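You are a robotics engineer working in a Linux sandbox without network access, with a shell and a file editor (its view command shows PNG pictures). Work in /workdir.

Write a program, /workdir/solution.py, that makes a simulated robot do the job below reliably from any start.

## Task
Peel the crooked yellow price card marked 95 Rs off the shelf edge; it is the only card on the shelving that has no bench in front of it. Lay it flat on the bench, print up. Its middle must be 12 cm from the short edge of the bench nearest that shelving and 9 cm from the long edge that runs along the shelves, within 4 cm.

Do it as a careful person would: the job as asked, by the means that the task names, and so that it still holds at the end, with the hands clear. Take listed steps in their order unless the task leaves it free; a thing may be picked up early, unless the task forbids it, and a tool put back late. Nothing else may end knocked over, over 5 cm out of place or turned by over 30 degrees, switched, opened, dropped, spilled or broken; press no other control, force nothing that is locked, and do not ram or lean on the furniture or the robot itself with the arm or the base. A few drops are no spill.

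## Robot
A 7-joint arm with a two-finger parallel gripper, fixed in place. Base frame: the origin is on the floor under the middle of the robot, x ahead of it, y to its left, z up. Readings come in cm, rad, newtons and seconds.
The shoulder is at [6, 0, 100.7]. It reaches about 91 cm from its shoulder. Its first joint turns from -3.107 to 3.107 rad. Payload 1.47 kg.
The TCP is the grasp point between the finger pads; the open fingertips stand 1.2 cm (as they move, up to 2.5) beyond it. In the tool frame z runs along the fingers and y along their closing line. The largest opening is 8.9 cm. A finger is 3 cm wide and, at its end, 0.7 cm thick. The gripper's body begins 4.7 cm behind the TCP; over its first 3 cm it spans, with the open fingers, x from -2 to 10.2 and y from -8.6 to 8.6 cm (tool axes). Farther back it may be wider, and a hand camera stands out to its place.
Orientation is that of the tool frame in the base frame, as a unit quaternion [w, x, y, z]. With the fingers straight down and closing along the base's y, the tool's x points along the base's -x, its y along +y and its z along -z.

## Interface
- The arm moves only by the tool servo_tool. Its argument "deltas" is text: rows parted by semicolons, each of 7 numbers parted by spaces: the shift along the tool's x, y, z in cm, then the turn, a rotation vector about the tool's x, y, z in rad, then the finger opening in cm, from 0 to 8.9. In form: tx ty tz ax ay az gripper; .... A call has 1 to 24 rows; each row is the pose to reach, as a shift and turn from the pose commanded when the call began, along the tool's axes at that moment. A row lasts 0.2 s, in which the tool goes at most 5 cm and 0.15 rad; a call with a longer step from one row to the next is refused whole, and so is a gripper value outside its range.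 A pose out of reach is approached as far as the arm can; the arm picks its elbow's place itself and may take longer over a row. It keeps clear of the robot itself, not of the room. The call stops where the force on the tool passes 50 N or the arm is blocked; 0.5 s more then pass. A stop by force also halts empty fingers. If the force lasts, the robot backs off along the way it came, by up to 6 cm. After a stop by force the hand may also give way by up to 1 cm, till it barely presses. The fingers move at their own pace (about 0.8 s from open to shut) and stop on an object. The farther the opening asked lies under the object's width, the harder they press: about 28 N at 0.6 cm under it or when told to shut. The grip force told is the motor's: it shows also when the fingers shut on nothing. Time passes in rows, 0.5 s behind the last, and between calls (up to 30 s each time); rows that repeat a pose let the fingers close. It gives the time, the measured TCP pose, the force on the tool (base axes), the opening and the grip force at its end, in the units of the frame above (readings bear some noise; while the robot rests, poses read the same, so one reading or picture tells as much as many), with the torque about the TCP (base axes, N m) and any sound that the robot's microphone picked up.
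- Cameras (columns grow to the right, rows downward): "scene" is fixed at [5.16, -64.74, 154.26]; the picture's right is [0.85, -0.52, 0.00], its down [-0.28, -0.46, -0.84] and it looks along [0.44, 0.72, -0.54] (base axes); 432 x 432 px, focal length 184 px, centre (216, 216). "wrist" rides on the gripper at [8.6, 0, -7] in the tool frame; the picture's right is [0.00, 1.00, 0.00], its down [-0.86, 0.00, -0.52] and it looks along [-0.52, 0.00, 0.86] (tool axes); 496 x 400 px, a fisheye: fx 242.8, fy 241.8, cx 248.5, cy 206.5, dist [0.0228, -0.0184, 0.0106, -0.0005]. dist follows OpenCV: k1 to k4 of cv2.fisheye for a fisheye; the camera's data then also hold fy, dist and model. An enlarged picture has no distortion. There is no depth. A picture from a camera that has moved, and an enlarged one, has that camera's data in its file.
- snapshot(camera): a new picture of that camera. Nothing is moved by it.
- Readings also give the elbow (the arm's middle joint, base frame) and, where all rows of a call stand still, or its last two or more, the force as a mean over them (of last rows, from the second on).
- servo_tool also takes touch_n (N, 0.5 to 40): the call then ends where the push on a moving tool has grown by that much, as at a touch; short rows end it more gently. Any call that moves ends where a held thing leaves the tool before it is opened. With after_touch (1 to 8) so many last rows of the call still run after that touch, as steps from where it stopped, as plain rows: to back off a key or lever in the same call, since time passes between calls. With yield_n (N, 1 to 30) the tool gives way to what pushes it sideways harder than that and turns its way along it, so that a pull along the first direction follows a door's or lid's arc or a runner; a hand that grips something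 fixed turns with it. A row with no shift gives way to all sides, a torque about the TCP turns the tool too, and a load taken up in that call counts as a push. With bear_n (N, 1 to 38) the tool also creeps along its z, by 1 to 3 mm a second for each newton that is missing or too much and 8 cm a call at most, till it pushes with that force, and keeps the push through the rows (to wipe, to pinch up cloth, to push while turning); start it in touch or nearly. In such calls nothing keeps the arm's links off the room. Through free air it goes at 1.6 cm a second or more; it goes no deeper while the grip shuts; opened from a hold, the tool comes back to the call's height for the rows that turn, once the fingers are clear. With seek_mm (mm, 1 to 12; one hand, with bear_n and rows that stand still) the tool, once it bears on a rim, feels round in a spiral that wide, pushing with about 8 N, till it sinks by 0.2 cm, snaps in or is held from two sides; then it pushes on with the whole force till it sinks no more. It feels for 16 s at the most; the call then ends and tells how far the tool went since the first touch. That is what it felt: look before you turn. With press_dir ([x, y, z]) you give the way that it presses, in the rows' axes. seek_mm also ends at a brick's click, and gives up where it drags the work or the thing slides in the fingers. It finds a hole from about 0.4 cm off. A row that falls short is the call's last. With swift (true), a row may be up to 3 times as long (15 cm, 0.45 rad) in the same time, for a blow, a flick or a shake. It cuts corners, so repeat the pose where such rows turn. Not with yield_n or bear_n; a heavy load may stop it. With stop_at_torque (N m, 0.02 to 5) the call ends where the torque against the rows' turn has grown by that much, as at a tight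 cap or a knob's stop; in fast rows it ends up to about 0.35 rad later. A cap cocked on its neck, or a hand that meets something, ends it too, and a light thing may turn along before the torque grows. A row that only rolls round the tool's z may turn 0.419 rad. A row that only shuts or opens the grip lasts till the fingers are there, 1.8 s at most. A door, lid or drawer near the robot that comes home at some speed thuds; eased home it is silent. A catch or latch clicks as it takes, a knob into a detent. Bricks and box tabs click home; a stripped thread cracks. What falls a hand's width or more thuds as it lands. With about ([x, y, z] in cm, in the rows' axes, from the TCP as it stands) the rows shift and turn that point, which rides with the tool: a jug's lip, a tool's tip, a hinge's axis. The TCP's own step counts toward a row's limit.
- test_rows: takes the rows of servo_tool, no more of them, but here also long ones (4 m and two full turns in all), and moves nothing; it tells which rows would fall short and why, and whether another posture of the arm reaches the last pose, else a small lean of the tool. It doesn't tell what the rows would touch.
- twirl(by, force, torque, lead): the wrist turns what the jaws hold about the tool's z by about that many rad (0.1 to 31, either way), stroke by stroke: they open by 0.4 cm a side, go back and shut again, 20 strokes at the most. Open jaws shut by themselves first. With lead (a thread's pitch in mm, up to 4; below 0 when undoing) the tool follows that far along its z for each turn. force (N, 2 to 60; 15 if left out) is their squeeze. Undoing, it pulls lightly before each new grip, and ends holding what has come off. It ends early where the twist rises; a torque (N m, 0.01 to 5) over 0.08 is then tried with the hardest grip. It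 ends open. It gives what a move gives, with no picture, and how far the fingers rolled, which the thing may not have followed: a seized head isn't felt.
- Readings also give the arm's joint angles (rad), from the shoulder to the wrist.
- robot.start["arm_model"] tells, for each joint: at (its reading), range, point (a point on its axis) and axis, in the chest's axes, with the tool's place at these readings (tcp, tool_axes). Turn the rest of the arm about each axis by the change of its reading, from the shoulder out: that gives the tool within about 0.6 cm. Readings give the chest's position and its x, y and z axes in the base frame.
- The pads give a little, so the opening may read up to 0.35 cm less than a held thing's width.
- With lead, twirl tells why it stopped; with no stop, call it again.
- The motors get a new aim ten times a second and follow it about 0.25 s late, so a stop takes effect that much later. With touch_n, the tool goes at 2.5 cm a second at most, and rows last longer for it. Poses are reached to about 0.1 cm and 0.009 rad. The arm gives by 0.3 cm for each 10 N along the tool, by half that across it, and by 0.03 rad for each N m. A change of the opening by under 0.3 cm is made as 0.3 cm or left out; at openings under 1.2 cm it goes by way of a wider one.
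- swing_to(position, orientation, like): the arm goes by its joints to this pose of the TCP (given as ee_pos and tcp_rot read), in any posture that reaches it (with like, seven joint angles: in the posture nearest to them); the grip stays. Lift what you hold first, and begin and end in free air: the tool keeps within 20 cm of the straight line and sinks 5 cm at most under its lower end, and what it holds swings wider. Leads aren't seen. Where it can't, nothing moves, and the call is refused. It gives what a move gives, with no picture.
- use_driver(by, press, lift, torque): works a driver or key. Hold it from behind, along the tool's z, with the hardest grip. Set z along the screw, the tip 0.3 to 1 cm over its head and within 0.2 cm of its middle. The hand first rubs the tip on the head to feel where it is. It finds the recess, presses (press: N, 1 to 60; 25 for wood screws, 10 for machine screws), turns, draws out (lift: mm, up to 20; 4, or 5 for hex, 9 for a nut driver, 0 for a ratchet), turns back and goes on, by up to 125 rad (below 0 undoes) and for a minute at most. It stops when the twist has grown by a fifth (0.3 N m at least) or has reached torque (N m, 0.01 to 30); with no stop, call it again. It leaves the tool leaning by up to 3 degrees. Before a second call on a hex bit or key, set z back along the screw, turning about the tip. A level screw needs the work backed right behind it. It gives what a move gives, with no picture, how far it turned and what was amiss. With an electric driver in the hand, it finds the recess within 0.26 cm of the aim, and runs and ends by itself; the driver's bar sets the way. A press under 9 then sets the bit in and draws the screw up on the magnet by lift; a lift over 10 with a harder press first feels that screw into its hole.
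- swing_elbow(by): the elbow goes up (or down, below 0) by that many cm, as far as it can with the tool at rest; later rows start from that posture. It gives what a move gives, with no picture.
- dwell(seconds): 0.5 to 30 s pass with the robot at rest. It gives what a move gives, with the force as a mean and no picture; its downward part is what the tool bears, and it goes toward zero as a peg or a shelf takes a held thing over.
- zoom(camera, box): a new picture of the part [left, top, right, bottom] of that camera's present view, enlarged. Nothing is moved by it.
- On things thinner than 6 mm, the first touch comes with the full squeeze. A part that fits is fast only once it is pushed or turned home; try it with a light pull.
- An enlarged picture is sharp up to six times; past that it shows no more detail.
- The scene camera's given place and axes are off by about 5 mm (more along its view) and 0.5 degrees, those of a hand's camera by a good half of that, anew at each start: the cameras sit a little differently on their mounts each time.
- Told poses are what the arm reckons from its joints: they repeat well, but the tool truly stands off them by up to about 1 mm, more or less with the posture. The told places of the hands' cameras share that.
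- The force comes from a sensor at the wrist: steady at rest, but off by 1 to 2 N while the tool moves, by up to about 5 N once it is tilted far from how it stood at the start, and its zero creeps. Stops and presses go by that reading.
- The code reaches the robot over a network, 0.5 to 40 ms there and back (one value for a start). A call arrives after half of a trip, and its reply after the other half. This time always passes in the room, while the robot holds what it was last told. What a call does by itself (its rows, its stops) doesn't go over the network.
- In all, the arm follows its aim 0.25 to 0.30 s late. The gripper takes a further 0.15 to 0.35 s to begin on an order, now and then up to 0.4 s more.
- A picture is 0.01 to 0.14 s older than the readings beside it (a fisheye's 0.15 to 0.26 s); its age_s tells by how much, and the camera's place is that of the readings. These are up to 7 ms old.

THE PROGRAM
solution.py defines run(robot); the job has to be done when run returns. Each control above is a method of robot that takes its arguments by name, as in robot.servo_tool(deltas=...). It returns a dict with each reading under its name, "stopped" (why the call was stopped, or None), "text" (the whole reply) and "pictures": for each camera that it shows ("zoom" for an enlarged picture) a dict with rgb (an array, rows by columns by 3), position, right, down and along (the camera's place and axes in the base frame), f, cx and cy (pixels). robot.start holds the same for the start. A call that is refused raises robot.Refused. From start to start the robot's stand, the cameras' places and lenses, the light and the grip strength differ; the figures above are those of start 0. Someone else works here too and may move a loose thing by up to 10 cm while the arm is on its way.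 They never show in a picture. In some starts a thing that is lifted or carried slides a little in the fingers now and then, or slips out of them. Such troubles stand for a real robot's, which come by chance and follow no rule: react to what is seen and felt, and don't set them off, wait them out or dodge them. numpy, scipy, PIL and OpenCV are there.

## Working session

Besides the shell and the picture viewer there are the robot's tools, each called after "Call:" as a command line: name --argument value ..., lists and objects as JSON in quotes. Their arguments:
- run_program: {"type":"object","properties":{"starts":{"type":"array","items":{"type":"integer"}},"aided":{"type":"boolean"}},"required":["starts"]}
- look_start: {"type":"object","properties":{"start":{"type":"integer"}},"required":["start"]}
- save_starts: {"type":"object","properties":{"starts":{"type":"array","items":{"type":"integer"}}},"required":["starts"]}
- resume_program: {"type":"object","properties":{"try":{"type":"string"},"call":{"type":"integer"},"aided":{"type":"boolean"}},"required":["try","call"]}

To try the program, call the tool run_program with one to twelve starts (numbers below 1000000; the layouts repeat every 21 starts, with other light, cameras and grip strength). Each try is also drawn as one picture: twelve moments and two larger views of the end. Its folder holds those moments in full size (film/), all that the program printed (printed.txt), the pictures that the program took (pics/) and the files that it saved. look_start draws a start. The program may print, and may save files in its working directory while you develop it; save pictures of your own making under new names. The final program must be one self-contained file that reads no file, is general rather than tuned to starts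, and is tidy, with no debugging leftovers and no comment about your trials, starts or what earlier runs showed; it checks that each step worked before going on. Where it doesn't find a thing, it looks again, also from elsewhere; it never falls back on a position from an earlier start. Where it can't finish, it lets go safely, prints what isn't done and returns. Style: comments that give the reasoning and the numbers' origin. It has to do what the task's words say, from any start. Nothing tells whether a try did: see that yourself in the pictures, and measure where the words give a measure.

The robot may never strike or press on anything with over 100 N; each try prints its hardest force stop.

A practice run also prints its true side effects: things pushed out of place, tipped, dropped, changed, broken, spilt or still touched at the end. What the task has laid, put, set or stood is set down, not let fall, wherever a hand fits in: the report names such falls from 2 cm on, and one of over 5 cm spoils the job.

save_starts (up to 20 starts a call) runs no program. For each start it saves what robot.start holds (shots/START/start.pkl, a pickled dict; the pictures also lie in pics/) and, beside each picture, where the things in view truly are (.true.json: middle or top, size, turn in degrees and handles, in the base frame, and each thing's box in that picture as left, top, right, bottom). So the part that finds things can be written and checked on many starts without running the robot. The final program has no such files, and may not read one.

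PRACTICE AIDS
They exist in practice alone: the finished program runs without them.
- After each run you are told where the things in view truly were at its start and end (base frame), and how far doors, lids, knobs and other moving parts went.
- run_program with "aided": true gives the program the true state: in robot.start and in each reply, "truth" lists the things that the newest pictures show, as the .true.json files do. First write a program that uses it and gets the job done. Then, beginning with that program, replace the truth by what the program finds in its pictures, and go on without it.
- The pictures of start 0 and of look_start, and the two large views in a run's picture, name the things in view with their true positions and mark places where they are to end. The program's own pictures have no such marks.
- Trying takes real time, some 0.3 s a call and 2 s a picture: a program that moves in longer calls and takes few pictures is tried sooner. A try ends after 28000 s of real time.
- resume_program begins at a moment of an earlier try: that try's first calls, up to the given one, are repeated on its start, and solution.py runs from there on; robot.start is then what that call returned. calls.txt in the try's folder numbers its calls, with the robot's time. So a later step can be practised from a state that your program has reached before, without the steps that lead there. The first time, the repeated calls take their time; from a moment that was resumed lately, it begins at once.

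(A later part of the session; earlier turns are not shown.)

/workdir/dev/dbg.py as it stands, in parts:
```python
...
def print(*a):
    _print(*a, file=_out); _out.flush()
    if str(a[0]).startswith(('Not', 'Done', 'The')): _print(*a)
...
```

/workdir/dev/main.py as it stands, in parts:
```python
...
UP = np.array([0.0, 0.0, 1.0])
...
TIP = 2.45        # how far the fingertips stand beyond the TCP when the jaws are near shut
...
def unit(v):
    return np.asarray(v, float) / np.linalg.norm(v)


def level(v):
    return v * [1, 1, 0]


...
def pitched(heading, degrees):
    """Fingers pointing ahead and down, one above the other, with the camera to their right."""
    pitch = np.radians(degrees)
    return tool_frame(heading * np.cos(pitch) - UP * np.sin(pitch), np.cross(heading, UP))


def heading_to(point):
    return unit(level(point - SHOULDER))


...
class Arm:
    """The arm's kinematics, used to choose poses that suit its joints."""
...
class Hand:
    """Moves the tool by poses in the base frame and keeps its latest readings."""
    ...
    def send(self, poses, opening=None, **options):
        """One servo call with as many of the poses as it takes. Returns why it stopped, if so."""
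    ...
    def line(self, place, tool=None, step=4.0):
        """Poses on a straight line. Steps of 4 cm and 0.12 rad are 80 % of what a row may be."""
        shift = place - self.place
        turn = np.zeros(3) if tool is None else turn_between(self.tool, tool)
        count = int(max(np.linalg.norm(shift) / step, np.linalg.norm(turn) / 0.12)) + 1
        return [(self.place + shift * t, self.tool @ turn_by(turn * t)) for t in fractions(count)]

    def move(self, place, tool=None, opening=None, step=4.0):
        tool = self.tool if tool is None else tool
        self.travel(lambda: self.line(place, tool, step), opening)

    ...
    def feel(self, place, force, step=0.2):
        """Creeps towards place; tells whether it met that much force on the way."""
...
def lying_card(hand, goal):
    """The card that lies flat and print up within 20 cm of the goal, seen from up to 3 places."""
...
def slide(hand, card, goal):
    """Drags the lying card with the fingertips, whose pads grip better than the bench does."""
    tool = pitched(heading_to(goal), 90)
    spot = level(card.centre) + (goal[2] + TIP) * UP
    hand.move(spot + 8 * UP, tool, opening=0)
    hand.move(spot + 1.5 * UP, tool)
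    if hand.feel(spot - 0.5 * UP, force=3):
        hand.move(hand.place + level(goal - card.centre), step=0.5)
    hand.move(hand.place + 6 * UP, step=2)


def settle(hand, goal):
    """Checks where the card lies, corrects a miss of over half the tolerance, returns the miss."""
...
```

```bash
cd /workdir && ls runs | tail -12; cat dev/sh.sh; sh dev/sh.sh runs/022_start27/log.txt | cut -c1-190 | head -90
```

```text
021_start16
021_start19
021_start21
021_start22
021_start24
021_start25
022_start13
022_start16
022_start18
022_start26
022_start27
022_start28
sed -E 's/q\[[^]]*\]//; s/ +/ /g; s/the force on the tool changed by as much a.?//; s/^[a-z_<]+ t[0-9.]+ //' "$@"
p[ 42.96 -11.97 109.14] F[0. 0. 0.] w8.87/0 CARD [57.0, 27.8, 125.3] tilt 90 yaw -45.0 tool [-13.91 39.83 -16.13]
p[ 42.92 -11.97 119.93] F[ 0. 0.1 -0.1] w8.87/0 CARD [57.0, 27.8, 125.3] tilt 90 yaw -45.0 tool [-13.93 39.83 -5.34]
p[ 42.94 -9.53 123.56] F[ 0.1 0. -0.4] w8.87/0 CARD [57.0, 27.8, 125.3] tilt 90 yaw -45.0 tool [-39.02 -8.32 -1.65]
p[ 42.86 -6.99 127.08] F[ 0. -0.3 0.1] w8.87/0 CARD [57.0, 27.8, 125.3] tilt 90 yaw -45.0 tool [ 1.37 -37.32 4.31]
p[ 42.83 -4.57 130.71] F[ 0.2 0.1 -0.1] w8.87/0 CARD [57.0, 27.8, 125.3] tilt 90 yaw -45.0 tool [33.15 -6.28 11.81]
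p[ 42.84 -4.57 130.72] F[0. 0.2 0. ] w8.87/0 CARD [57.0, 27.8, 125.3] tilt 90 yaw -45.0 tool [33.1 -6.4 11.88]
p[ 42.79 -2.06 134.19] F[-0.2 0.2 0.5] w8.87/0 CARD [57.0, 27.8, 125.3] tilt 90 yaw -45.0 tool [13.58 25.08 18.95]
p[ 42.84 -2.01 134.19] F[0.1 0. 0.1] w8.87/0 CARD [57.0, 27.8, 125.3] tilt 90 yaw -45.0 tool [13.58 25.02 18.92]
p[ 42.87 -1.45 135.1 ] F[-0.1 0.3 0.1] w8.87/0 CARD [57.0, 27.8, 125.3] tilt 90 yaw -45.0 tool [ 5.6 26.69 20.19]
CARDFIT 1 [ 56.77 26.91 125.38] x [ 0.58 -0.66 0.47] z [-0.74 -0.67 -0.03]
CARDFIT 1 [ 88.69 -4.41 125.42] x [ 0.57 -0.58 -0.59] z [-0.71 -0.7 -0. ]
CARDFIT 1 [ 97.59 -36.9 80.2 ] x [ 0.75 -0.66 0. ] z [-0. 0. 1.]
CARDFIT 1 [113.24 -29.72 125.61] x [ 0.59 -0.6 -0.53] z [-0.71 -0.7 0. ]
CARDFIT 1 [92.93 -8.96 87.06] x [ 0.68 -0.68 0.27] z [-0.71 -0.7 0.01]
p[ 36.15 6.26 119.78] F[0.1 0.1 0. ] w8.87/0 CARD [57.0, 27.8, 125.3] tilt 90 yaw -45.0 tool [19.16 21.41 10.19]
p[ 46.07 1.58 117.98] F[ 0.1 0.4 -0.2] w8.87/0 CARD [57.0, 27.8, 125.3] tilt 90 yaw -45.0 tool [28.39 2.05 7.11]
p[ 44.44 -11.33 117.08] F[0.2 0.4 0.1] w8.87/0 CARD [57.0, 27.8, 125.3] tilt 90 yaw -45.0 tool [ 26.6 -24.77 20.87]
CORNER (array([65.13, 15.92, 80.5 ]), np.float32(9.093829))
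p[ 52.91 -3.99 110.7 ] F[0.2 0.2 0.1] w0.00/21 CARD [57.0, 27.8, 125.3] tilt 90 yaw -45.0 tool [30.76 14.51 -9.17]
p[ 55.64 -1.42 108.5 ] F[ 0.3 0.2 -0.1] w0.00/21 CARD [57.0, 27.8, 125.3] tilt 90 yaw -45.0 tool [ 20.73 20.74 -16.67]
p[63.66 -1.76 86.97] F[ 0.2 0.4 -0.3] w0.00/21 CARD [81.5, -24.6, 84.4] tilt 86 yaw -45.0 tool [-28.9 -2.08 2.59]
p[63.71 -1.72 82.5 ] F[0.6 0.2 0.4] w0.00/21 stopped in row 18: the force on the tool changed by as much CARD [81.5, -24.6, 84.4] tilt 86 yaw -45.0 tool [-28.91 -2.13 -1.88]
p[63.7 -1.82 86.36] F[ 0.2 0.3 -0.1] w0.00/21 CARD [81.5, -24.6, 84.4] tilt 86 yaw -45.0 tool [-28.83 -2.07 1.98]
p[ 55.57 -1.4 108.57] F[ 0. 0.3 -0.6] w0.00/21 CARD [57.0, 27.8, 125.3] tilt 90 yaw -45.0 tool [ 20.36 20.84 -16.9 ]
p[ 43.25 17.42 130.04] F[0.1 0. 0. ] w8.84/0 CARD [57.0, 27.8, 125.3] tilt 90 yaw -45.0 tool [-7.14 6.82 14.89]
p[ 41.09 20.58 133.4 ] F[ 0.4 -0.1 0. ] w8.84/0 CARD [57.0, 27.8, 125.3] tilt 90 yaw -45.0 tool [-3.28 0.95 18.95]
p[ 41.5 25.17 128.95] F[ 0.4 0. -0.1] w8.84/0 CARD [57.0, 27.8, 125.3] tilt 90 yaw -45.0 tool [-1.46 0.77 16.06]
p[ 41.54 25.16 129. ] F[ 0.4 -0.2 -0.1] w8.84/0 CARD [57.0, 27.8, 125.3] tilt 90 yaw -45.0 tool [-1.44 0.73 16.03]
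p[ 42.83 24.66 118.87] F[ 0.4 -0.3 -0.2] w2.48/0 CARD [57.0, 27.8, 125.3] tilt 90 yaw -45.0 tool [-1.9 12.78 9.22]
p[ 42.79 24.67 118.92] F[ 0.2 -0.5 0.4] w2.48/0 CARD [57.0, 27.8, 125.3] tilt 90 yaw -45.0 tool [-1.89 12.79 9.23]
CARDFIT 3 [ 57.01 27.58 125.29] x [ 0.62 -0.63 0.47] z [-0.71 -0.71 -0.01]
p[ 51.57 33.2 118.86] F[ 0.2 -0.6 0.4] w2.48/0 CARD [57.0, 27.8, 125.3] tilt 90 yaw -45.0 tool [-2.06 0.11 9.79]
p[ 51.54 33.18 118.84] F[ 0.1 -0.5 0.3] w2.48/0 CARD [57.0, 27.8, 125.3] tilt 90 yaw -45.0 tool [-2.09 0.11 9.8 ]
p[ 54.6 30.03 121.19] F[ 0. -0.4 0.3] w2.48/0 CARD [57.0, 27.8, 125.3] tilt 90 yaw -45.0 tool [-2.08 0.15 4.82]
p[ 54.6 30.03 121.2 ] F[ 0.2 -0.4 0.5] w0.07/23 CARD [56.9, 27.7, 125.2] tilt 90 yaw -45.0 tool [-1.99 0.01 4.77]
p[ 52.9 27.84 121.22] F[ 0.1 -0.4 0.4] w0.07/23 CARD [55.7, 26.1, 125.2] tilt 90 yaw -30.0 tool [-1.97 -0.07 4.78]
p[ 45.83 20.86 121.18] F[ 0.1 -0.5 0.1] w0.07/23 CARD [48.7, 19.1, 125.2] tilt 90 yaw -30.0 tool [-1.96 -0.06 4.86]
p[ 49.3 14.04 119.19] F[-0.1 -0.2 0.1] w0.07/23 CARD [51.6, 9.6, 120.6] tilt 116 yaw -53.0 tool [-1.95 0.03 4.81]
p[ 52.38 7.84 117.45] F[ 0.1 -0.3 0.2] w0.07/24 CARD [52.7, 3.0, 115.8] tilt 134 yaw -68.0 tool [-1.82 -0.01 4.79]
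p[ 55.12 2.44 115.82] F[ 0.2 -0.1 -0.2] w0.07/23 CARD [54.3, -0.5, 111.7] tilt 125 yaw -68.0 tool [-1.89 -0.04 4.77]
p[ 57.43 -2.37 114.45] F[ 0.1 -0.1 -0.1] w0.07/23 CARD [57.4, -2.6, 109.3] tilt 93 yaw -45.0 tool [-1.85 -0.05 4.81]
p[ 57.44 -2.37 114.46] F[ 0.2 0. -0.1] w0.07/23 CARD [57.4, -2.6, 109.4] tilt 93 yaw -45.0 tool [-1.82 -0.05 4.73]
p[ 59.2 -5.92 113.54] F[0.3 0.1 0.1] w0.07/24 CARD [61.2, -4.4, 109.1] tilt 62 yaw -8.0 tool [-1.86 0.04 4.75]
p[ 59.21 -5.93 113.51] F[0.2 0.1 0. ] w0.07/23 CARD [61.2, -4.4, 109.1] tilt 62 yaw -8.0 tool [-1.87 0.03 4.72]
p[ 59.4 -6.36 113.29] F[-0.3 0.5 0. ] w0.07/23 CARD [62.1, -4.5, 109.4] tilt 55 yaw 0.0 tool [-1.84 -0.02 4.74]
p[ 59.46 -6.47 113.31] F[0.1 0. 0.1] w0.07/23 CARD [62.2, -4.6, 109.4] tilt 55 yaw 0.0 tool [-1.85 -0.04 4.78]
p[65.37 -0.96 98.33] F[0.1 0.1 0. ] w0.07/24 CARD [68.1, 1.0, 94.4] tilt 55 yaw 1.0 tool [-1.91 -0.02 4.8 ]
p[65.37 -1.02 91.81] F[0.2 0. 0.1] w0.07/23 CARD [68.1, 1.0, 87.9] tilt 55 yaw 1.0 tool [-1.97 -0.02 4.79]
p[65.36 -1.08 91.77] F[ 0.4 -0.1 -0.1] w0.07/23 CARD [68.1, 1.0, 87.9] tilt 55 yaw 1.0 tool [-2.01 -0.03 4.77]
p[65.39 -0.98 88.29] F[ 0.5 0.1 -0.2] w0.07/23 CARD [68.2, 1.1, 84.5] tilt 55 yaw 1.0 tool [-2.01 -0.13 4.75]
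p[66. -0.97 88.82] F[0.1 0. 0. ] w1.50/0 CARD [68.2, 1.0, 84.3] tilt 58 yaw -4.0 tool [-1.9 0.79 4.99]
p[66.64 -0.92 89.21] F[-0.1 0.1 0. ] w2.99/0 CARD [68.2, 1.0, 84.3] tilt 59 yaw -3.0 tool [-1.86 1.54 4.94]
p[63.03 -1.12 83.7 ] F[ 0.1 0.2 -0.1] w2.99/0 CARD [66.2, 0.9, 81.7] tilt 19 yaw 1.0 tool [-1.97 -2.27 3.02]
p[63.2 -1.06 83.82] F[-0.1 0. 1.2] w3.13/3 stopped in row 6: CARD [66.3, 1.0, 81.7] tilt 19 yaw 1.0 tool [-2.01 -2.42 2.91]
p[62.85 -1.1 83.62] F[ 0.2 0.2 -0.1] w3.60/0 CARD [66.5, 1.0, 80.0] tilt 0 yaw 2.0 tool [-2.04 -2.58 4.48]
p[63.47 -1.08 82.95] F[-0.1 0. 0. ] w3.60/0 CARD [66.5, 1.0, 80.0] tilt 0 yaw 2.0 tool [-2.05 -3.32 2.65]
p[63.49 -0.98 82.62] F[-0.6 0.1 1.4] w3.60/0 stopped in row 6: CARD [66.5, 1.0, 80.0] tilt 0 yaw 2.0 tool [-1.95 -3.26 2.33]
p[63.2 -0.99 82.62] F[0.1 0.1 0.2] w4.22/0 CARD [66.5, 1.0, 80.0] tilt 0 yaw 2.0 tool [-1.95 -3.55 2.31]
p[62.91 -0.97 82.61] F[-0.1 0. 0. ] w4.79/0 CARD [66.5, 1.0, 80.0] tilt 0 yaw 2.0 tool [-1.93 -3.83 2.27]
p[62.91 -1.07 85.14] F[0.1 0.3 0.1] w4.79/0 CARD [66.5, 1.0, 80.0] tilt 0 yaw 2.0 tool [-2.04 -4.06 4.79]
p[62.88 -1.05 85.08] F[0.3 0.1 0.1] w4.79/0 CARD [66.5, 1.0, 80.0] tilt 0 yaw 2.0 tool [-2.01 -4.1 4.72]
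p[62.63 -1.01 91.53] F[ 0.2 0.1 -0.4] w8.87/0 CARD [66.5, 1.0, 80.0] tilt 0 yaw 2.0 tool [-0.78 -0.43 12.29]
p[62.71 -1.05 91.5 ] F[-0.1 0.2 -0.2] w8.87/0 CARD [66.5, 1.0, 80.0] tilt 0 yaw 2.0 tool [-0.83 -0.36 12.25]
p[62.59 -1.13 93.12] F[ 0. 0.1 -0.3] w8.87/0 CARD [66.5, 1.0, 80.0] tilt 0 yaw 2.0 tool [-2.06 -2.73 13.43]
p[62.58 -1.12 93.1 ] F[-0.2 0.3 -0.1] w8.87/0 CARD [66.5, 1.0, 80.0] tilt 0 yaw 2.0 tool [-2.02 -2.8 13.4 ]
CARDFIT 1 [66.71 0.92 79.8 ] x [1. 0.03 0. ] z [-0. -0.01 1. ]
Done: the card lies flat and print up, 0.1 cm from its place.
```

```bash
cd /workdir && cat dev/dbg.py; ls; ls dev
```

```text
# ---- practice-only logging ----
import pickle as _pk
np.set_printoptions(precision=2, suppress=True, linewidth=200)
_out = open('log.txt', 'w')
_print = print
def print(*a):
    _print(*a, file=_out); _out.flush()
    if str(a[0]).startswith(('Not', 'Done', 'The')): _print(*a)
_log = {'bench': [], 'card': []}
_note = Hand.note
_cnt = [0]
def _n(self, r):
    s = _note(self, r)
    import inspect
    names = [f.function for f in inspect.stack()[1:6] if not f.function.startswith('_') and f.function not in ('send', 'travel')][:2]
    t = [t for t in r.get('truth', []) if t['name'] == 'price card']
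    extra = ''
    if t:
        t = min(t, key=lambda t: np.linalg.norm(np.array(t['centre']) - self.place))
        extra = ' CARD %s tilt %s yaw %s tool %s' % (t['centre'], t['tilt'], t['yaw'], (t['centre'] - self.place) @ self.tool)
    if names[:1] != ['look'] or VERBOSE:
        print('%-22s t%.1f p%s F%s w%.2f/%.0f q%s %s%s' % ('<'.join(names), r['clock'], self.place, np.array(r['force']), self.width, r['grasp_force'], self.joints, (s or '')[:60], extra))
    return s
Hand.note = _n
VERBOSE = False
_bc = bench_corner
def bench_corner(pics, card, along, inward):
    out = _bc(pics, card, along, inward); print('CORNER', out); _log['bench'].append((pics, tuple(card), along, inward)); return out
_cf = card_from
def card_from(sights):
    out = _cf(sights); print('CARDFIT', len(sights), out.centre, 'x', out.axes[:, 0], 'z', out.axes[:, 2]); _log['card'].append([tuple(s) for s in sights]); return out
_run = run
def run(robot):
    try: _run(robot)
    finally: _pk.dump(_log, open('data.pkl', 'wb'))
dev
pics
runs
shots
solution.py
start0
clear.py
dbg.py
e1.py
e10.py
e2.py
e3.py
e4.py
e5.py
e6.py
e7.py
e8.py
e9.py
kin.py
kin2.py
kin3.py
lib.py
m.png
m0.png
m1.png
m2.png
main.py
main_v1.py
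mont.py
p1.py
p2.py
p3.py
per.py
rel.py
sh.sh
summ.py
w.png
x1.py
x2.py
```

```bash
cd /workdir && cat > dev/x3.py <<'EOF'

# experiment: lay the card 5 cm off so that the slide correction has to work
_ld = lay_down
def lay_down(hand, goal, inward):
    print('GOAL', goal)
    _ld(hand, goal + np.array([-3.0, -4.0, 0]), inward)
EOF
cat dev/main.py dev/dbg.py dev/x3.py > solution.py
```

```text
(no output)
```

Call:
run_program --starts '[13,26]' --aided true

```text
start 13: the program ran to its end; ended at 162 s after 109 calls; force stops 0; side effects: none; picture: runs/023_start13/film.png
truly, at the start (base frame, cm): price card middle [64.1, 34.8, 125.3], turned -45.0 degrees; pricing bench top top [104.7, -43.8, 80.0], turned -45.0 degrees; spray bottle trigger middle [45.8, -8.7, 102.5], turned to -0.0 degrees (shut 0.0, open 20.0); spray bottle middle [49.1, -10.2, 93.5], turned -25.0 degrees; sponge middle [60.1, -20.5, 81.6]
truly, at the end (base frame, cm): price card middle [71.8, 4.3, 80.0], turned 5.0 degrees; pricing bench top top [104.7, -43.8, 80.0], turned -45.0 degrees; spray bottle middle [49.1, -10.2, 93.5], turned -25.0 degrees; hand wash pouch middle [97.8, 14.0, 103.1], turned -43.0 degrees; spray bottle trigger middle [45.8, -8.7, 102.5], turned to -0.0 degrees (shut 0.0, open 20.0); blank price card middle [92.1, -13.9, 84.4], turned -45.0 degrees; price card middle [88.6, -17.5, 84.4], turned -45.0 degrees; price card middle [100.4, -1.4, 86.8], turned -45.0 degrees; sponge middle [60.1, -20.5, 81.6]; price card middle [85.0, -21.0, 84.4], turned -45.0 degrees; card block middle [88.4, -17.6, 81.3], turned -45.0 degrees; price card middle [95.8, 3.2, 125.5], turned -45.0 degrees; stock card middle [75.7, -34.6, 80.0], turned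 -45.0 degrees
truly, parts that move: spray bottle trigger turns from 0 (shut) to 20 (open) degrees: -0 at the start, -0 to -0 on the way, -0 at the end
Not done: laying the card in its place (the card lies 5.2 cm from its place).

start 26: the program ran to its end; ended at 145 s after 99 calls; force stops 0; side effects: none; picture: runs/023_start26/film.png
truly, at the start (base frame, cm): price card middle [60.5, 31.3, 125.3], turned -45.0 degrees; pricing bench top top [101.1, -47.3, 80.0], turned -45.0 degrees; nozzle cap middle [59.1, 48.0, 110.8], turned -35.0 degrees; toilet cleaner bottle middle [60.3, 47.2, 100.0], turned -35.0 degrees; bath cleaner bottle middle [37.2, 67.4, 100.0], turned -48.0 degrees; nozzle cap middle [36.3, 68.5, 110.8], turned -48.0 degrees; toilet cleaner bottle middle [48.9, 56.4, 138.8], turned -42.0 degrees; nozzle cap middle [47.4, 73.2, 110.8], turned -37.0 degrees; bath cleaner bottle middle [48.5, 72.3, 100.0], turned -37.0 degrees
truly, at the end (base frame, cm): price card middle [68.0, 0.8, 80.0], turned -1.0 degrees; spray bottle middle [45.6, -13.8, 93.5], turned -25.0 degrees; spray bottle trigger middle [42.3, -12.2, 102.5], turned to -0.0 degrees (shut 0.0, open 20.0); hand wash pouch middle [94.3, 10.4, 103.1], turned -43.0 degrees; sponge middle [56.6, -24.0, 81.6]; blank price card middle [88.6, -17.5, 84.4], turned -45.0 degrees; price card middle [85.0, -21.0, 84.4], turned -45.0 degrees; price card middle [96.8, -5.0, 86.8], turned -45.0 degrees; price card middle [81.5, -24.5, 84.4], turned -45.0 degrees; card block middle [84.9, -21.2, 81.3], turned -45.0 degrees; price card middle [92.2, -0.4, 125.5], turned -45.0 degrees; toilet cleaner bottle middle [60.3, 47.2, 100.0], turned -35.0 degrees
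truly, parts that move: spray bottle trigger turns from 0 (shut) to 20 (open) degrees: -0 at the start, -0 to -0 on the way, -0 at the end
Not done: laying the card in its place (the card lies 5.1 cm from its place).
```

```bash
cd /workdir && sed -E 's/q\[[^]]*\]//; s/ +/ /g; s/the force on the tool changed by as much a.?//' runs/023_start26/log.txt | cut -c1-200 | tail -62
```

```text
move<feel_height t30.0 p[67.6 2.39 86.27] F[0.1 0. 0.2] w0.00/21 CARD [85.0, -21.0, 84.4] tilt 86 yaw -45.0 tool [-28.97 -3.27 1.84]
glide<feel_height t31.9 p[ 59.68 2.1 108.1 ] F[-0.1 0.2 0.3] w0.00/22 CARD [60.5, 31.3, 125.3] tilt 90 yaw -45.0 tool [ 20.57 20.69 -17.25]
glide<look_from t35.1 p[ 46.64 21.07 129.33] F[-0.1 0. 0.4] w8.88/0 CARD [60.5, 31.3, 125.3] tilt 90 yaw -45.0 tool [-7.95 6.26 14.51]
glide<look_from t36.1 p[ 44.39 24.26 132.96] F[ 0. -0.2 0.2] w8.88/0 CARD [60.5, 31.3, 125.3] tilt 90 yaw -45.0 tool [-3.62 0.6 18.82]
glide<look_from t39.0 p[ 44.88 28.91 128.45] F[-0.6 0.2 0.2] w8.88/0 CARD [60.5, 31.3, 125.3] tilt 90 yaw -45.0 tool [-2.05 0.6 15.97]
keep_elbow_up<glide t40.1 p[ 44.9 28.93 128.49] F[-0.4 0.3 -0.2] w8.88/0 CARD [60.5, 31.3, 125.3] tilt 90 yaw -45.0 tool [-2.01 0.58 15.96]
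move<measure_card t44.3 p[ 46.01 28.18 118.5 ] F[-0.4 0.2 -1. ] w2.48/0 CARD [60.5, 31.3, 125.3] tilt 90 yaw -45.0 tool [-2.19 12.83 9.83]
keep_elbow_up<move t45.5 p[ 46.05 28.21 118.33] F[-0.2 0.1 -0.9] w2.48/0 CARD [60.5, 31.3, 125.3] tilt 90 yaw -45.0 tool [-2.34 12.78 9.91]
CARDFIT 3 [ 60.45 31.21 125.15] x [ 0.62 -0.62 0.47] z [-0.71 -0.71 -0. ]
move<pinch t49.0 p[ 54.89 36.74 118.87] F[-0.2 0. -0.7] w2.48/0 CARD [60.5, 31.3, 125.3] tilt 90 yaw -45.0 tool [-1.99 0.09 9.92]
keep_elbow_up<move t49.9 p[ 54.89 36.74 118.89] F[-0.3 0. -0.7] w2.48/0 CARD [60.5, 31.3, 125.3] tilt 90 yaw -45.0 tool [-1.97 0.09 9.91]
feel<pinch t53.2 p[ 57.99 33.73 121.02] F[-0.2 0.1 -0.9] w2.48/0 CARD [60.5, 31.3, 125.3] tilt 90 yaw -45.0 tool [-2.13 0.05 5.1 ]
grip<pinch t54.8 p[ 58.01 33.7 120.95] F[-0.3 0.1 -0.9] w0.08/24 CARD [60.5, 31.2, 125.3] tilt 90 yaw -45.0 tool [-2.17 -0.02 5.16]
peel<take_off t58.3 p[ 56.34 31.52 120.96] F[-0.4 0.2 -0.6] w0.08/23 CARD [59.4, 29.8, 125.3] tilt 90 yaw -30.0 tool [-2.17 0.06 5.14]
peel<take_off t61.1 p[ 49.25 24.44 121.04] F[-0.4 0.5 -0.7] w0.08/23 CARD [52.3, 22.7, 125.4] tilt 90 yaw -30.0 tool [-2.19 0.04 5.15]
GOAL [70.52 5.1 79.95]
glide<set_on_edge t64.1 p[ 52.39 15.79 118.85] F[ 0.3 0.2 -0.6] w0.08/23 CARD [54.4, 10.7, 119.7] tilt 130 yaw -54.0 tool [-2.13 0.06 5.11]
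glide<set_on_edge t67.2 p[ 55.29 7.95 116.82] F[ 0.4 0.3 -0.5] w0.08/23 CARD [55.2, 3.6, 113.5] tilt 137 yaw -62.0 tool [-2.1 0.02 5.06]
glide<set_on_edge t70.3 p[ 57.92 0.52 114.98] F[ 0.2 -0.2 -0.1] w0.08/24 CARD [57.9, 0.1, 109.5] tilt 94 yaw -35.0 tool [-2.09 -0.03 5.08]
glide<set_on_edge t73.3 p[ 60.6 -6.45 113.11] F[0.2 0.2 0.2] w0.08/23 CARD [63.5, -4.3, 109.0] tilt 55 yaw 1.0 tool [-2.09 -0.05 5.06]
move<set_on_edge t75.1 p[66.23 -0.94 98.31] F[0.2 0. 0. ] w0.08/23 CARD [69.3, 1.0, 94.0] tilt 55 yaw -7.0 tool [-1.87 -0.08 5.32]
move<set_on_edge t76.4 p[66.32 -0.89 91.66] F[0.1 0.1 0.1] w0.08/23 CARD [69.4, 1.0, 87.3] tilt 55 yaw -7.0 tool [-1.85 -0.04 5.35]
feel<set_on_edge t80.3 p[66.24 -0.89 88.94] F[0.2 0.2 0.5] w0.08/23 stopped in row 17: the force on the tool changed by as much CARD [69.5, 0.8, 84.4] tilt 55 yaw -14.0 tool [-1.61 -0.07 5.61]
grip<widen t81.8 p[66.86 -0.86 89.4 ] F[0. 0. 0.3] w1.48/0 CARD [69.7, 0.7, 84.4] tilt 54 yaw -16.0 tool [-1.53 0.51 5.74]
grip<widen t83.3 p[67.46 -0.93 89.81] F[0.1 0.3 0.1] w3.00/0 CARD [69.6, 0.7, 84.4] tilt 54 yaw -15.0 tool [-1.61 1.32 5.67]
lower_flat<lay_down t87.9 p[64.1 -0.88 83.57] F[0. 0.2 0.4] w3.00/0 CARD [67.9, 0.9, 81.5] tilt 16 yaw -7.0 tool [-1.72 -2.83 3.31]
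lower_flat<lay_down t93.3 p[64.09 -1.03 82.85] F[ 0.5 -0.2 -0.3] w3.00/0 CARD [68.0, 0.8, 80.0] tilt 0 yaw -1.0 tool [-1.76 -4.16 2.52]
feel<lower_flat t94.9 p[64.12 -1.02 82.67] F[-0.4 -0.1 1.4] w2.96/0 stopped in row 5: CARD [68.0, 0.8, 80.0] tilt 0 yaw -1.0 tool [-1.75 -4.11 2.35]
grip<widen t96.4 p[63.79 -0.94 82.67] F[ 0.3 -0.1 0.1] w3.56/0 CARD [68.0, 0.8, 80.0] tilt 0 yaw -1.0 tool [-1.67 -4.44 2.32]
grip<widen t97.8 p[63.48 -1. 82.67] F[ 0.4 -0.2 0. ] w4.16/0 CARD [68.0, 0.8, 80.0] tilt 0 yaw -1.0 tool [-1.72 -4.75 2.29]
move<lower_flat t99.6 p[63.45 -0.99 85.2 ] F[ 0.4 -0.1 0.2] w4.16/0 CARD [68.0, 0.8, 80.0] tilt 0 yaw -1.0 tool [-1.7 -4.99 4.81]
glide<lying_card t100.9 p[66.74 2.8 92.92] F[-0.1 0.3 0.4] w8.88/0 CARD [68.0, 0.8, 80.0] tilt 0 yaw -1.0 tool [ 2.05 0. 12.97]
CARDFIT 1 [68.17 0.65 79.72] x [ 1. -0.01 0. ] z [-0. 0. 1.]
move<slide t103.5 p[68.17 0.65 90.36] F[ 0.1 0.2 -0.1] w0.00/20 CARD [68.0, 0.8, 80.0] tilt 0 yaw -1.0 tool [-0.12 0.14 10.36]
move<slide t104.4 p[68.24 0.61 83.95] F[ 0.1 0. -0.2] w0.00/23 CARD [68.0, 0.8, 80.0] tilt 0 yaw -1.0 tool [-0.23 0.22 3.95]
feel<slide t107.1 p[68.12 0.69 82.47] F[ 0. -0.2 0.5] w0.00/22 stopped in row 11: the force on the tool changed by as much CARD [68.0, 0.8, 80.0] tilt 0 yaw -1.0 tool [-0.13 0.11 2.47]
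move<slide t109.9 p[70.52 5.17 82.49] F[ 0. -0.1 -0.2] w0.00/22 CARD [68.0, 0.8, 80.0] tilt 0 yaw -1.0 tool [4.14 2.86 2.51]
move<slide t111.2 p[70.52 5.11 88.54] F[0.1 0. 0. ] w0.00/22 CARD [68.0, 0.8, 80.0] tilt 0 yaw -1.0 tool [4.07 2.86 8.55]
glide<lying_card t112.8 p[66.6 2.85 92.89] F[0.2 0.1 0. ] w8.88/0 CARD [68.0, 0.8, 80.0] tilt 0 yaw -1.0 tool [ 2.18 -0.14 12.94]
CARDFIT 1 [68.2 0.62 79.72] x [ 1. -0.01 0. ] z [-0. 0. 1.]
move<slide t115.2 p[68.24 0.56 90.39] F[ 0.2 0.2 -0.3] w0.00/23 CARD [68.0, 0.8, 80.0] tilt 0 yaw -1.0 tool [-0.26 0.25 10.39]
move<slide t116.2 p[68.24 0.62 83.97] F[0.3 0. 0.4] w0.00/22 CARD [68.0, 0.8, 80.0] tilt 0 yaw -1.0 tool [-0.21 0.21 3.97]
feel<slide t118.7 p[68.25 0.67 82.47] F[0. 0.2 0.7] w0.00/22 stopped in row 10: the force on the tool changed by as much CARD [68.0, 0.8, 80.0] tilt 0 yaw -1.0 tool [-0.16 0.23 2.47]
move<slide t121.4 p[70.51 5.16 82.49] F[0.3 0. 0.1] w0.00/23 CARD [68.0, 0.8, 80.0] tilt 0 yaw -1.0 tool [4.13 2.86 2.51]
keep_elbow_up<move t122.3 p[70.49 5.12 82.47] F[0.1 0.1 0.2] w0.00/22 CARD [68.0, 0.8, 80.0] tilt 0 yaw -1.0 tool [4.09 2.83 2.49]
move<slide t123.6 p[70.54 5.09 88.44] F[ 0.1 -0.1 -0.1] w0.00/23 CARD [68.0, 0.8, 80.0] tilt 0 yaw -1.0 tool [4.04 2.86 8.46]
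keep_elbow_up<move t124.5 p[70.55 5.09 88.45] F[-0.3 0.1 0. ] w0.00/23 CARD [68.0, 0.8, 80.0] tilt 0 yaw -1.0 tool [4.04 2.87 8.47]
glide<lying_card t126.2 p[66.61 2.8 93.01] F[0. 0.2 0. ] w8.88/0 CARD [68.0, 0.8, 80.0] tilt 0 yaw -1.0 tool [ 2.14 -0.04 13.06]
CARDFIT 1 [68.19 0.61 79.72] x [ 1. -0.01 0. ] z [-0. 0. 1.]
move<slide t128.8 p[68.15 0.58 90.38] F[ 0.1 -0.1 0.1] w0.00/21 CARD [68.0, 0.8, 80.0] tilt 0 yaw -1.0 tool [-0.26 0.07 10.38]
move<slide t129.9 p[68.18 0.66 83.87] F[ 0.3 0.6 -0.2] w0.00/21 CARD [68.0, 0.8, 80.0] tilt 0 yaw -1.0 tool [-0.15 0.17 3.87]
keep_elbow_up<move t130.8 p[68.22 0.66 83.92] F[0.1 0.1 0.3] w0.00/21 CARD [68.0, 0.8, 80.0] tilt 0 yaw -1.0 tool [-0.16 0.21 3.92]
feel<slide t133.3 p[68.23 0.58 82.47] F[-0.1 0.2 0.6] w0.00/22 stopped in row 10: the force on the tool changed by as much CARD [68.0, 0.8, 80.0] tilt 0 yaw -1.0 tool [-0.24 0.21 2.47]
move<slide t136.1 p[70.55 5.13 82.49] F[0.4 0.2 0.1] w0.00/22 CARD [68.0, 0.8, 80.0] tilt 0 yaw -1.0 tool [4.12 2.87 2.49]
keep_elbow_up<move t136.9 p[70.53 5.08 82.46] F[0.5 0.3 0. ] w0.00/22 CARD [68.0, 0.8, 80.0] tilt 0 yaw -1.0 tool [4.08 2.84 2.46]
move<slide t138.5 p[70.56 5.08 88.5 ] F[ 0.1 0.5 -0.2] w0.00/20 CARD [68.0, 0.8, 80.0] tilt 0 yaw -1.0 tool [4.07 2.88 8.5 ]
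keep_elbow_up<move t139.3 p[70.55 5.09 88.47] F[ 0.2 0.6 -0.1] w0.00/21 CARD [68.0, 0.8, 80.0] tilt 0 yaw -1.0 tool [4.09 2.86 8.47]
glide<lying_card t140.5 p[66.57 2.81 92.91] F[-0.4 0.8 -0.1] w8.40/0 CARD [68.0, 0.8, 80.0] tilt 0 yaw -1.0 tool [ 2.11 -0.09 12.97]
CARDFIT 1 [68.2 0.6 79.73] x [ 1. -0.01 0. ] z [-0. 0. 1.]
Not done: laying the card in its place (the card lies 5.1 cm from its place).
grip<withdraw t142.6 p[66.62 2.74 92.92] F[0.1 0.4 0. ] w8.88/0 CARD [68.0, 0.8, 80.0] tilt 0 yaw -1.0 tool [ 2.09 -0.06 12.97]
move<withdraw t144.6 p[66.08 2.69 98.94] F[ 0.1 0.4 -0.3] w8.88/0 CARD [68.0, 0.8, 80.0] tilt 0 yaw -1.0 tool [ 2.08 -0.09 19.02]
```

```bash
cd /workdir && cut -c1-110 runs/023_start26/calls.txt | sed -n 55,80p; cat dev/x2.py | head -40
```

```text
55 83.3 s servo_tool
56 87.9 s servo_tool
57 93.3 s servo_tool
58 94.9 s servo_tool
59 96.4 s servo_tool
60 97.8 s servo_tool
61 99.6 s servo_tool
62 100.9 s servo_tool
63 101.9 s dwell
64 102.0 s snapshot
65 102.0 s zoom
66 103.5 s servo_tool
67 104.4 s servo_tool
68 107.1 s servo_tool
69 109.9 s servo_tool
70 111.2 s servo_tool
71 112.8 s servo_tool
72 113.8 s dwell
73 113.8 s snapshot
74 113.8 s zoom
75 115.2 s servo_tool
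76 116.2 s servo_tool
77 118.7 s servo_tool
78 121.4 s servo_tool
79 122.3 s swing_elbow
80 123.6 s servo_tool

Arm.__init__ = lambda s, st: None
def _run(robot):
    hand = Hand(robot); hand.opening = 3.0
    heading = level(hand.tool[:, 2]); hinge = hand.place + hand.tool @ [0, 1.5, .05]
    def at(p):
        t = pitched(heading, p); return hinge - t @ [0, 1.5, .05], t
    for k in range(1, 7):
        print('push', 70 + 1.5 * k); hand.follow([at(70 + 1.5 * k - d) for d in (2, 1, 0, 0, 0)]); hand.follow([at(66)] * 3)
```

```bash
cd /workdir && python3 - <<'EOF'
import re
s = open('dev/main.py').read()
old = """    if hand.feel(spot - 0.5 * UP, force=3):
        hand.move(hand.place + level(goal - card.centre), step=0.5)
"""
new = """    if hand.feel(spot - 0.5 * UP, force=3):
        # Three rows at rest let the push build up before the drag begins.
        drag = hand.line(hand.place + level(goal - card.centre), step=1)
        hand.send([(hand.place, hand.tool)] * 3 + drag, bear_n=5)
"""
assert old in s
open('dev/main.py', 'w').write(s.replace(old, new))
EOF
cat > dev/x4.py <<'EOF'

# experiment: resume before the slide
import pickle as _p2
_ai = Arm.__init__
def _init(s, st):
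    _ai(s, _p2.load(open('/workdir/shots/1/start.pkl', 'rb')))
Arm.__init__ = _init
def _run(robot):
    hand = Hand(robot)
    print('miss', settle(hand, np.array([70.52, 5.1, 79.95])))
EOF
ls shots | head -50 | tr '\n' ' '; cat dev/main.py dev/dbg.py dev/x4.py > solution.py
```

```text
0 1 10 11 12 13 14 15 16 17 18 19 2 21 22 23 24 25 26 27 28 29 3 30 31 32 33 34 35 36 37 38 39 4 5 6 7 8 9 
```

Call:
resume_program --try "023_start26" --call 61 --aided true

```text
start 26: the program crashed; ended at 138 s after 34 calls; force stops 0; side effects: none; picture: runs/024_start26/film.png
truly, at the start (base frame, cm): price card middle [60.5, 31.3, 125.3], turned -45.0 degrees; pricing bench top top [101.1, -47.3, 80.0], turned -45.0 degrees; nozzle cap middle [59.1, 48.0, 110.8], turned -35.0 degrees; toilet cleaner bottle middle [60.3, 47.2, 100.0], turned -35.0 degrees; bath cleaner bottle middle [37.2, 67.4, 100.0], turned -48.0 degrees; nozzle cap middle [36.3, 68.5, 110.8], turned -48.0 degrees; toilet cleaner bottle middle [48.9, 56.4, 138.8], turned -42.0 degrees; nozzle cap middle [47.4, 73.2, 110.8], turned -37.0 degrees; bath cleaner bottle middle [48.5, 72.3, 100.0], turned -37.0 degrees
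truly, at the end (base frame, cm): price card middle [68.0, 0.8, 80.0], turned -1.0 degrees; spray bottle middle [45.6, -13.8, 93.5], turned -25.0 degrees; hand wash pouch middle [94.3, 10.4, 103.1], turned -43.0 degrees; spray bottle trigger middle [42.3, -12.2, 102.5], turned to -0.0 degrees (shut 0.0, open 20.0); sponge middle [56.6, -24.0, 81.6]; blank price card middle [88.6, -17.5, 84.4], turned -45.0 degrees; price card middle [85.0, -21.0, 84.4], turned -45.0 degrees; price card middle [96.8, -5.0, 86.8], turned -45.0 degrees; card block middle [84.9, -21.2, 81.3], turned -45.0 degrees; price card middle [92.2, -0.4, 125.5], turned -45.0 degrees; stock card middle [72.1, -38.2, 80.0], turned -45.0 degrees
truly, parts that move: spray bottle trigger turns from 0 (shut) to 20 (open) degrees: -0 at the start, -0 to -0 on the way, -0 at the end
Traceback (most recent call last):
  File "solution.py", line 769, in run
    try: _run(robot)
         ~~~~^^^^^^^
  File "solution.py", line 780, in _run
    print('miss', settle(hand, np.array([70.52, 5.1, 79.95])))
                  ~~~~~~^^^^^^^^^^^^^^^^^^^^^^^^^^^^^^^^^^^^^
  File "solution.py", line 701, in settle
    raise Failed(f'the card lies {miss:.1f} cm from its place')
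<run_path>.Failed: the card lies 5.0 cm from its place
```

```bash
cd /workdir && sed -E 's/q\[[^]]*\]//; s/ +/ /g; s/the force on the tool changed by as much a.?//' runs/024_start26/log.txt | cut -c1-200 | head -24
```

```text
run<<module> t99.6 p[63.43 -0.98 85.19] F[ 0.4 -0.1 0.2] w4.16/0 CARD [68.0, 0.8, 80.0] tilt 0 yaw -1.0 tool [-1.69 -5.01 4.8 ]
glide<lying_card t100.8 p[66.75 2.73 92.88] F[ 0.3 -0.3 0.1] w8.88/0 CARD [68.0, 0.8, 80.0] tilt 0 yaw -1.0 tool [ 1.95 -0.07 12.94]
CARDFIT 1 [68.19 0.62 79.75] x [ 1. -0.01 0. ] z [-0. 0. 1.]
move<slide t103.5 p[68.13 0.69 90.39] F[ 0. 0. -0.1] w0.00/19 CARD [68.0, 0.8, 80.0] tilt 0 yaw -1.0 tool [-0.09 0.15 10.39]
move<slide t104.5 p[68.26 0.63 83.91] F[ 0.6 -0.2 0. ] w0.00/23 CARD [68.0, 0.8, 80.0] tilt 0 yaw -1.0 tool [-0.17 0.25 3.91]
feel<slide t107.2 p[68.23 0.61 82.47] F[-0.4 0.1 0.5] w0.00/22 stopped in row 11: the force on the tool changed by as much CARD [68.0, 0.8, 80.0] tilt 0 yaw -1.0 tool [-0.2 0.21 2.47]
slide<settle t109.6 p[70.59 5.05 82.45] F[-0.8 -2.8 4.8] w0.00/22 CARD [68.0, 0.8, 80.0] tilt 0 yaw -1.0 tool [4.03 2.91 2.46]
move<slide t110.9 p[70.52 5.06 88.19] F[ 0.1 -0.2 -0.1] w0.00/23 CARD [68.0, 0.8, 80.0] tilt 0 yaw -1.0 tool [4.05 2.84 8.19]
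glide<lying_card t112.0 p[66.72 2.78 92.9 ] F[0. 0.3 0.4] w8.12/0 CARD [68.0, 0.8, 80.0] tilt 0 yaw -1.0 tool [ 2.12 0.04 12.94]
CARDFIT 1 [68.21 0.62 79.71] x [ 1. -0.01 0.01] z [-0.01 -0. 1. ]
move<slide t114.6 p[68.18 0.6 90.38] F[0. 0. 0.] w0.00/23 CARD [68.0, 0.8, 80.0] tilt 0 yaw -1.0 tool [-0.2 0.12 10.38]
move<slide t115.7 p[68.24 0.69 83.93] F[ 0.1 0. -0.3] w0.00/23 CARD [68.0, 0.8, 80.0] tilt 0 yaw -1.0 tool [-0.14 0.23 3.93]
feel<slide t118.3 p[68.18 0.61 82.47] F[0.4 0.2 0.7] w0.00/22 stopped in row 10: the force on the tool changed by as much CARD [68.0, 0.8, 80.0] tilt 0 yaw -1.0 tool [-0.21 0.16 2.47]
slide<settle t120.6 p[70.6 4.92 82.47] F[-1.4 -2.2 5.7] w0.00/22 CARD [68.0, 0.8, 80.0] tilt 0 yaw -1.0 tool [3.89 2.92 2.49]
move<slide t122.0 p[70.56 5. 88.26] F[ 0.2 0. -0.1] w0.00/22 CARD [68.0, 0.8, 80.0] tilt 0 yaw -1.0 tool [3.96 2.88 8.27]
keep_elbow_up<move t122.9 p[70.54 5.04 88.23] F[0.2 0.1 0. ] w0.00/23 CARD [68.0, 0.8, 80.0] tilt 0 yaw -1.0 tool [4.01 2.86 8.24]
glide<lying_card t124.4 p[66.72 2.76 92.92] F[0.5 0.2 0.6] w8.88/0 CARD [68.0, 0.8, 80.0] tilt 0 yaw -1.0 tool [ 2.08 0.09 12.96]
CARDFIT 1 [68.21 0.64 79.72] x [ 1. -0.01 0. ] z [-0. 0. 1.]
move<slide t127.0 p[68.11 0.66 90.47] F[0. 0. 0.1] w0.00/22 CARD [68.0, 0.8, 80.0] tilt 0 yaw -1.0 tool [-0.13 0.05 10.47]
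move<slide t128.0 p[68.34 0.63 83.92] F[0.6 0.3 0.6] w0.00/22 CARD [68.0, 0.8, 80.0] tilt 0 yaw -1.0 tool [-0.2 0.33 3.92]
keep_elbow_up<move t128.8 p[68.29 0.62 83.88] F[ 0.1 0.2 -0.1] w0.00/22 CARD [68.0, 0.8, 80.0] tilt 0 yaw -1.0 tool [-0.22 0.28 3.88]
feel<slide t131.3 p[68.23 0.62 82.47] F[-0.2 0.1 0.4] w0.00/22 stopped in row 10: the force on the tool changed by as much CARD [68.0, 0.8, 80.0] tilt 0 yaw -1.0 tool [-0.21 0.22 2.47]
slide<settle t133.7 p[70.62 4.96 82.47] F[-1.3 -2.3 5.6] w0.00/22 CARD [68.0, 0.8, 80.0] tilt 0 yaw -1.0 tool [3.93 2.94 2.48]
move<slide t135.0 p[70.61 4.99 88.17] F[0.1 0.3 0.1] w0.00/22 CARD [68.0, 0.8, 80.0] tilt 0 yaw -1.0 tool [3.93 2.95 8.18]
```

```bash
cd /workdir && cat > dev/x4.py <<'EOF'

# experiment: resume before the slide
import pickle as _p2
_ai = Arm.__init__
def _init(s, st):
    _ai(s, _p2.load(open('/workdir/shots/1/start.pkl', 'rb')))
Arm.__init__ = _init
def _run(robot):
    hand = Hand(robot)
    goal = np.array([70.52, 5.1, 79.95])
    card = lying_card(hand, goal)
    tool = pitched(heading_to(goal), 90)
    d = unit(level(goal - card.centre))
    for force in (10, 20):
        print('FORCE', force)
        spot = level(card.centre) + (goal[2] + TIP) * UP
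        hand.move(spot + 4 * UP, tool, opening=0)
        hand.move(spot + 1 * UP, tool)
        hand.feel(spot - 0.5 * UP, force=3)
        hand.send([(hand.place, hand.tool)] * 5, bear_n=force)
        for _ in range(2):
            hand.send(hand.line(hand.place + d, step=0.2), bear_n=force)
        hand.move(hand.place + 3 * UP)
    print('EDGE')
    spot = level(card.centre) + (goal[2] + TIP) * UP + [0, -6.5, 0]
    hand.move(spot + 3 * UP, tool, opening=0)
    hand.move(spot + 1 * UP, tool)
    hand.feel(spot - 0.5 * UP, force=3)
    for _ in range(8):
        hand.send(hand.line(hand.place + [0, 0.6, 0], step=0.2), bear_n=3)
    hand.move(hand.place + 5 * UP)
EOF
cat dev/main.py dev/dbg.py dev/x4.py > solution.py
```

```text
(no output)
```

Call:
resume_program --try "023_start26" --call 61 --aided true

```text
start 26: the program ran to its end; ended at 140 s after 33 calls; force stops 0; side effects: none; picture: runs/025_start26/film.png
truly, at the start (base frame, cm): price card middle [60.5, 31.3, 125.3], turned -45.0 degrees; pricing bench top top [101.1, -47.3, 80.0], turned -45.0 degrees; nozzle cap middle [59.1, 48.0, 110.8], turned -35.0 degrees; toilet cleaner bottle middle [60.3, 47.2, 100.0], turned -35.0 degrees; bath cleaner bottle middle [37.2, 67.4, 100.0], turned -48.0 degrees; nozzle cap middle [36.3, 68.5, 110.8], turned -48.0 degrees; toilet cleaner bottle middle [48.9, 56.4, 138.8], turned -42.0 degrees; nozzle cap middle [47.4, 73.2, 110.8], turned -37.0 degrees; bath cleaner bottle middle [48.5, 72.3, 100.0], turned -37.0 degrees
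truly, at the end (base frame, cm): price card middle [68.1, 0.8, 80.0], turned 0.0 degrees; pricing bench top top [101.1, -47.3, 80.0], turned -45.0 degrees; spray bottle middle [45.6, -13.8, 93.5], turned -25.0 degrees; sponge middle [56.6, -24.0, 81.6]; card block middle [84.9, -21.2, 81.3], turned -45.0 degrees; price card middle [96.8, -5.0, 86.8], turned -45.0 degrees; hand wash pouch middle [94.3, 10.4, 103.1], turned -43.0 degrees; spray bottle trigger middle [42.3, -12.2, 102.5], turned to -0.0 degrees (shut 0.0, open 20.0); stock card middle [72.1, -38.2, 80.0], turned -45.0 degrees
truly, parts that move: spray bottle trigger turns from 0 (shut) to 20 (open) degrees: -0 at the start, -0 to -0 on the way, -0 at the end
```

```bash
cd /workdir && sed -E 's/q\[[^]]*\]//; s/ +/ /g; s/the force on the tool changed by as much a.?//; s/tool \[.*//' runs/025_start26/log.txt | cut -c1-200 | head -50
```

```text
run<<module> t99.6 p[63.43 -0.98 85.19] F[ 0.4 -0.1 0.2] w4.16/0 CARD [68.0, 0.8, 80.0] tilt 0 yaw -1.0 
glide<lying_card t101.0 p[66.73 2.81 92.96] F[0.2 0.1 0.2] w8.88/0 CARD [68.0, 0.8, 80.0] tilt 0 yaw -1.0 
CARDFIT 1 [68.19 0.63 79.75] x [ 1. -0.01 0. ] z [-0. 0. 1.]
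FORCE 10
move<run t103.7 p[68.27 0.62 86.41] F[ 0.2 0. -0.1] w0.00/22 CARD [68.0, 0.8, 80.0] tilt 0 yaw -1.0 
move<run t104.6 p[68.17 0.64 83.39] F[ 0.2 -0.1 -0.2] w0.00/23 CARD [68.0, 0.8, 80.0] tilt 0 yaw -1.0 
feel<run t106.5 p[68.17 0.62 82.46] F[-0.2 0.1 0.6] w0.00/22 stopped in row 7: CARD [68.0, 0.8, 80.0] tilt 0 yaw -1.0 
run<<module> t108.1 p[68.27 0.62 82.44] F[-4.4 0. 10.1] w0.00/22 CARD [68.0, 0.8, 80.0] tilt 0 yaw -1.0 
run<<module> t109.8 p[68.82 1.13 82.45] F[-2.8 -3.7 9.3] w0.00/22 CARD [68.0, 0.8, 80.0] tilt 0 yaw -1.0 
run<<module> t111.6 p[69.28 1.99 82.44] F[-2.5 -4.4 9.9] w0.00/22 CARD [68.0, 0.8, 80.0] tilt 0 yaw -1.0 
move<run t112.5 p[69.07 2.43 84.68] F[ 0.1 0.1 -0.1] w0.00/23 CARD [68.0, 0.8, 80.0] tilt 0 yaw -1.0 
FORCE 20
move<run t113.5 p[68.27 0.57 86.43] F[ 0.1 0.4 -0.1] w0.00/23 CARD [68.0, 0.8, 80.0] tilt 0 yaw -1.0 
move<run t115.0 p[68.15 0.65 83.45] F[ 0.2 -0.2 -0.1] w0.00/23 CARD [68.0, 0.8, 80.0] tilt 0 yaw -1.0 
feel<run t117.0 p[68.27 0.62 82.47] F[0. 0.1 0.6] w0.00/22 stopped in row 7: CARD [68.0, 0.8, 80.0] tilt 0 yaw -1.0 
run<<module> t118.6 p[68.41 0.64 82.43] F[-9.5 -0.1 20.7] w0.00/22 CARD [68.1, 0.8, 80.0] tilt 0 yaw 0.0 
run<<module> t120.3 p[68.91 0.92 82.44] F[-7.4 -5.7 19.4] w0.00/22 CARD [68.1, 0.8, 80.0] tilt 0 yaw 0.0 
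run<<module> t122.1 p[69.47 1.58 82.43] F[-4.2 -7.8 19.2] w0.00/22 CARD [68.1, 0.8, 80.0] tilt 0 yaw 0.0 
move<run t122.8 p[69.11 2.32 83.93] F[ 0.2 1.2 -0.4] w0.00/23 CARD [68.1, 0.8, 80.0] tilt 0 yaw 0.0 
move<run t123.6 p[69.54 1.68 85.44] F[-0.1 0. -0.1] w0.00/23 CARD [68.1, 0.8, 80.0] tilt 0 yaw 0.0 
EDGE
move<run t124.5 p[68.19 -5.82 85.48] F[0.5 0.5 0. ] w0.00/23 CARD [68.1, 0.8, 80.0] tilt 0 yaw 0.0 
keep_elbow_up<move t125.4 p[68.21 -5.86 85.47] F[ 0. 0.2 -0.2] w0.00/23 CARD [68.1, 0.8, 80.0] tilt 0 yaw 0.0 
move<run t126.3 p[68.15 -5.89 83.35] F[0. 0. 0.] w0.00/23 CARD [68.1, 0.8, 80.0] tilt 0 yaw 0.0 
keep_elbow_up<move t127.2 p[68.17 -5.87 83.38] F[-0.1 0. 0.1] w0.00/23 CARD [68.1, 0.8, 80.0] tilt 0 yaw 0.0 
feel<run t129.2 p[68.19 -5.88 82.4 ] F[-0.5 0.2 0.9] w0.00/23 stopped in row 7: CARD [68.1, 0.8, 80.0] tilt 0 yaw 0.0 
run<<module> t130.3 p[68.24 -5.39 82.41] F[-0.2 -1.8 3.4] w0.00/23 CARD [68.1, 0.8, 80.0] tilt 0 yaw 0.0 
run<<module> t131.5 p[68.23 -4.82 82.38] F[ 0.2 -1.4 2.1] w0.00/23 CARD [68.1, 0.8, 80.0] tilt 0 yaw 0.0 
run<<module> t132.6 p[68.21 -4.3 82.39] F[ 0.8 -2.6 2.4] w0.00/22 CARD [68.1, 0.8, 80.0] tilt 0 yaw 0.0 
run<<module> t134.0 p[68.23 -3.22 82.45] F[0.4 0.5 3.1] w0.00/22 CARD [68.1, 0.8, 80.0] tilt 0 yaw 0.0 
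run<<module> t135.3 p[68.19 -2.98 82.46] F[ 0.1 -1.8 3.8] w0.00/22 CARD [68.1, 0.8, 80.0] tilt 0 yaw 0.0 
run<<module> t136.7 p[68.19 -2.3 82.45] F[ 0.5 -1.2 2.7] w0.00/22 CARD [68.1, 0.8, 80.0] tilt 0 yaw 0.0 
run<<module> t138.0 p[68.14 -1.64 82.45] F[ 0.3 -1.3 2.7] w0.00/22 CARD [68.1, 0.8, 80.0] tilt 0 yaw 0.0 
run<<module> t139.2 p[68.15 -1.04 82.47] F[ 0. -1.4 2.7] w0.00/23 CARD [68.1, 0.8, 80.0] tilt 0 yaw 0.0 
move<run t140.1 p[68.15 -1.08 87.3 ] F[-0.2 0.3 -0.7] w0.00/23 CARD [68.1, 0.8, 80.0] tilt 0 yaw 0.0 
```

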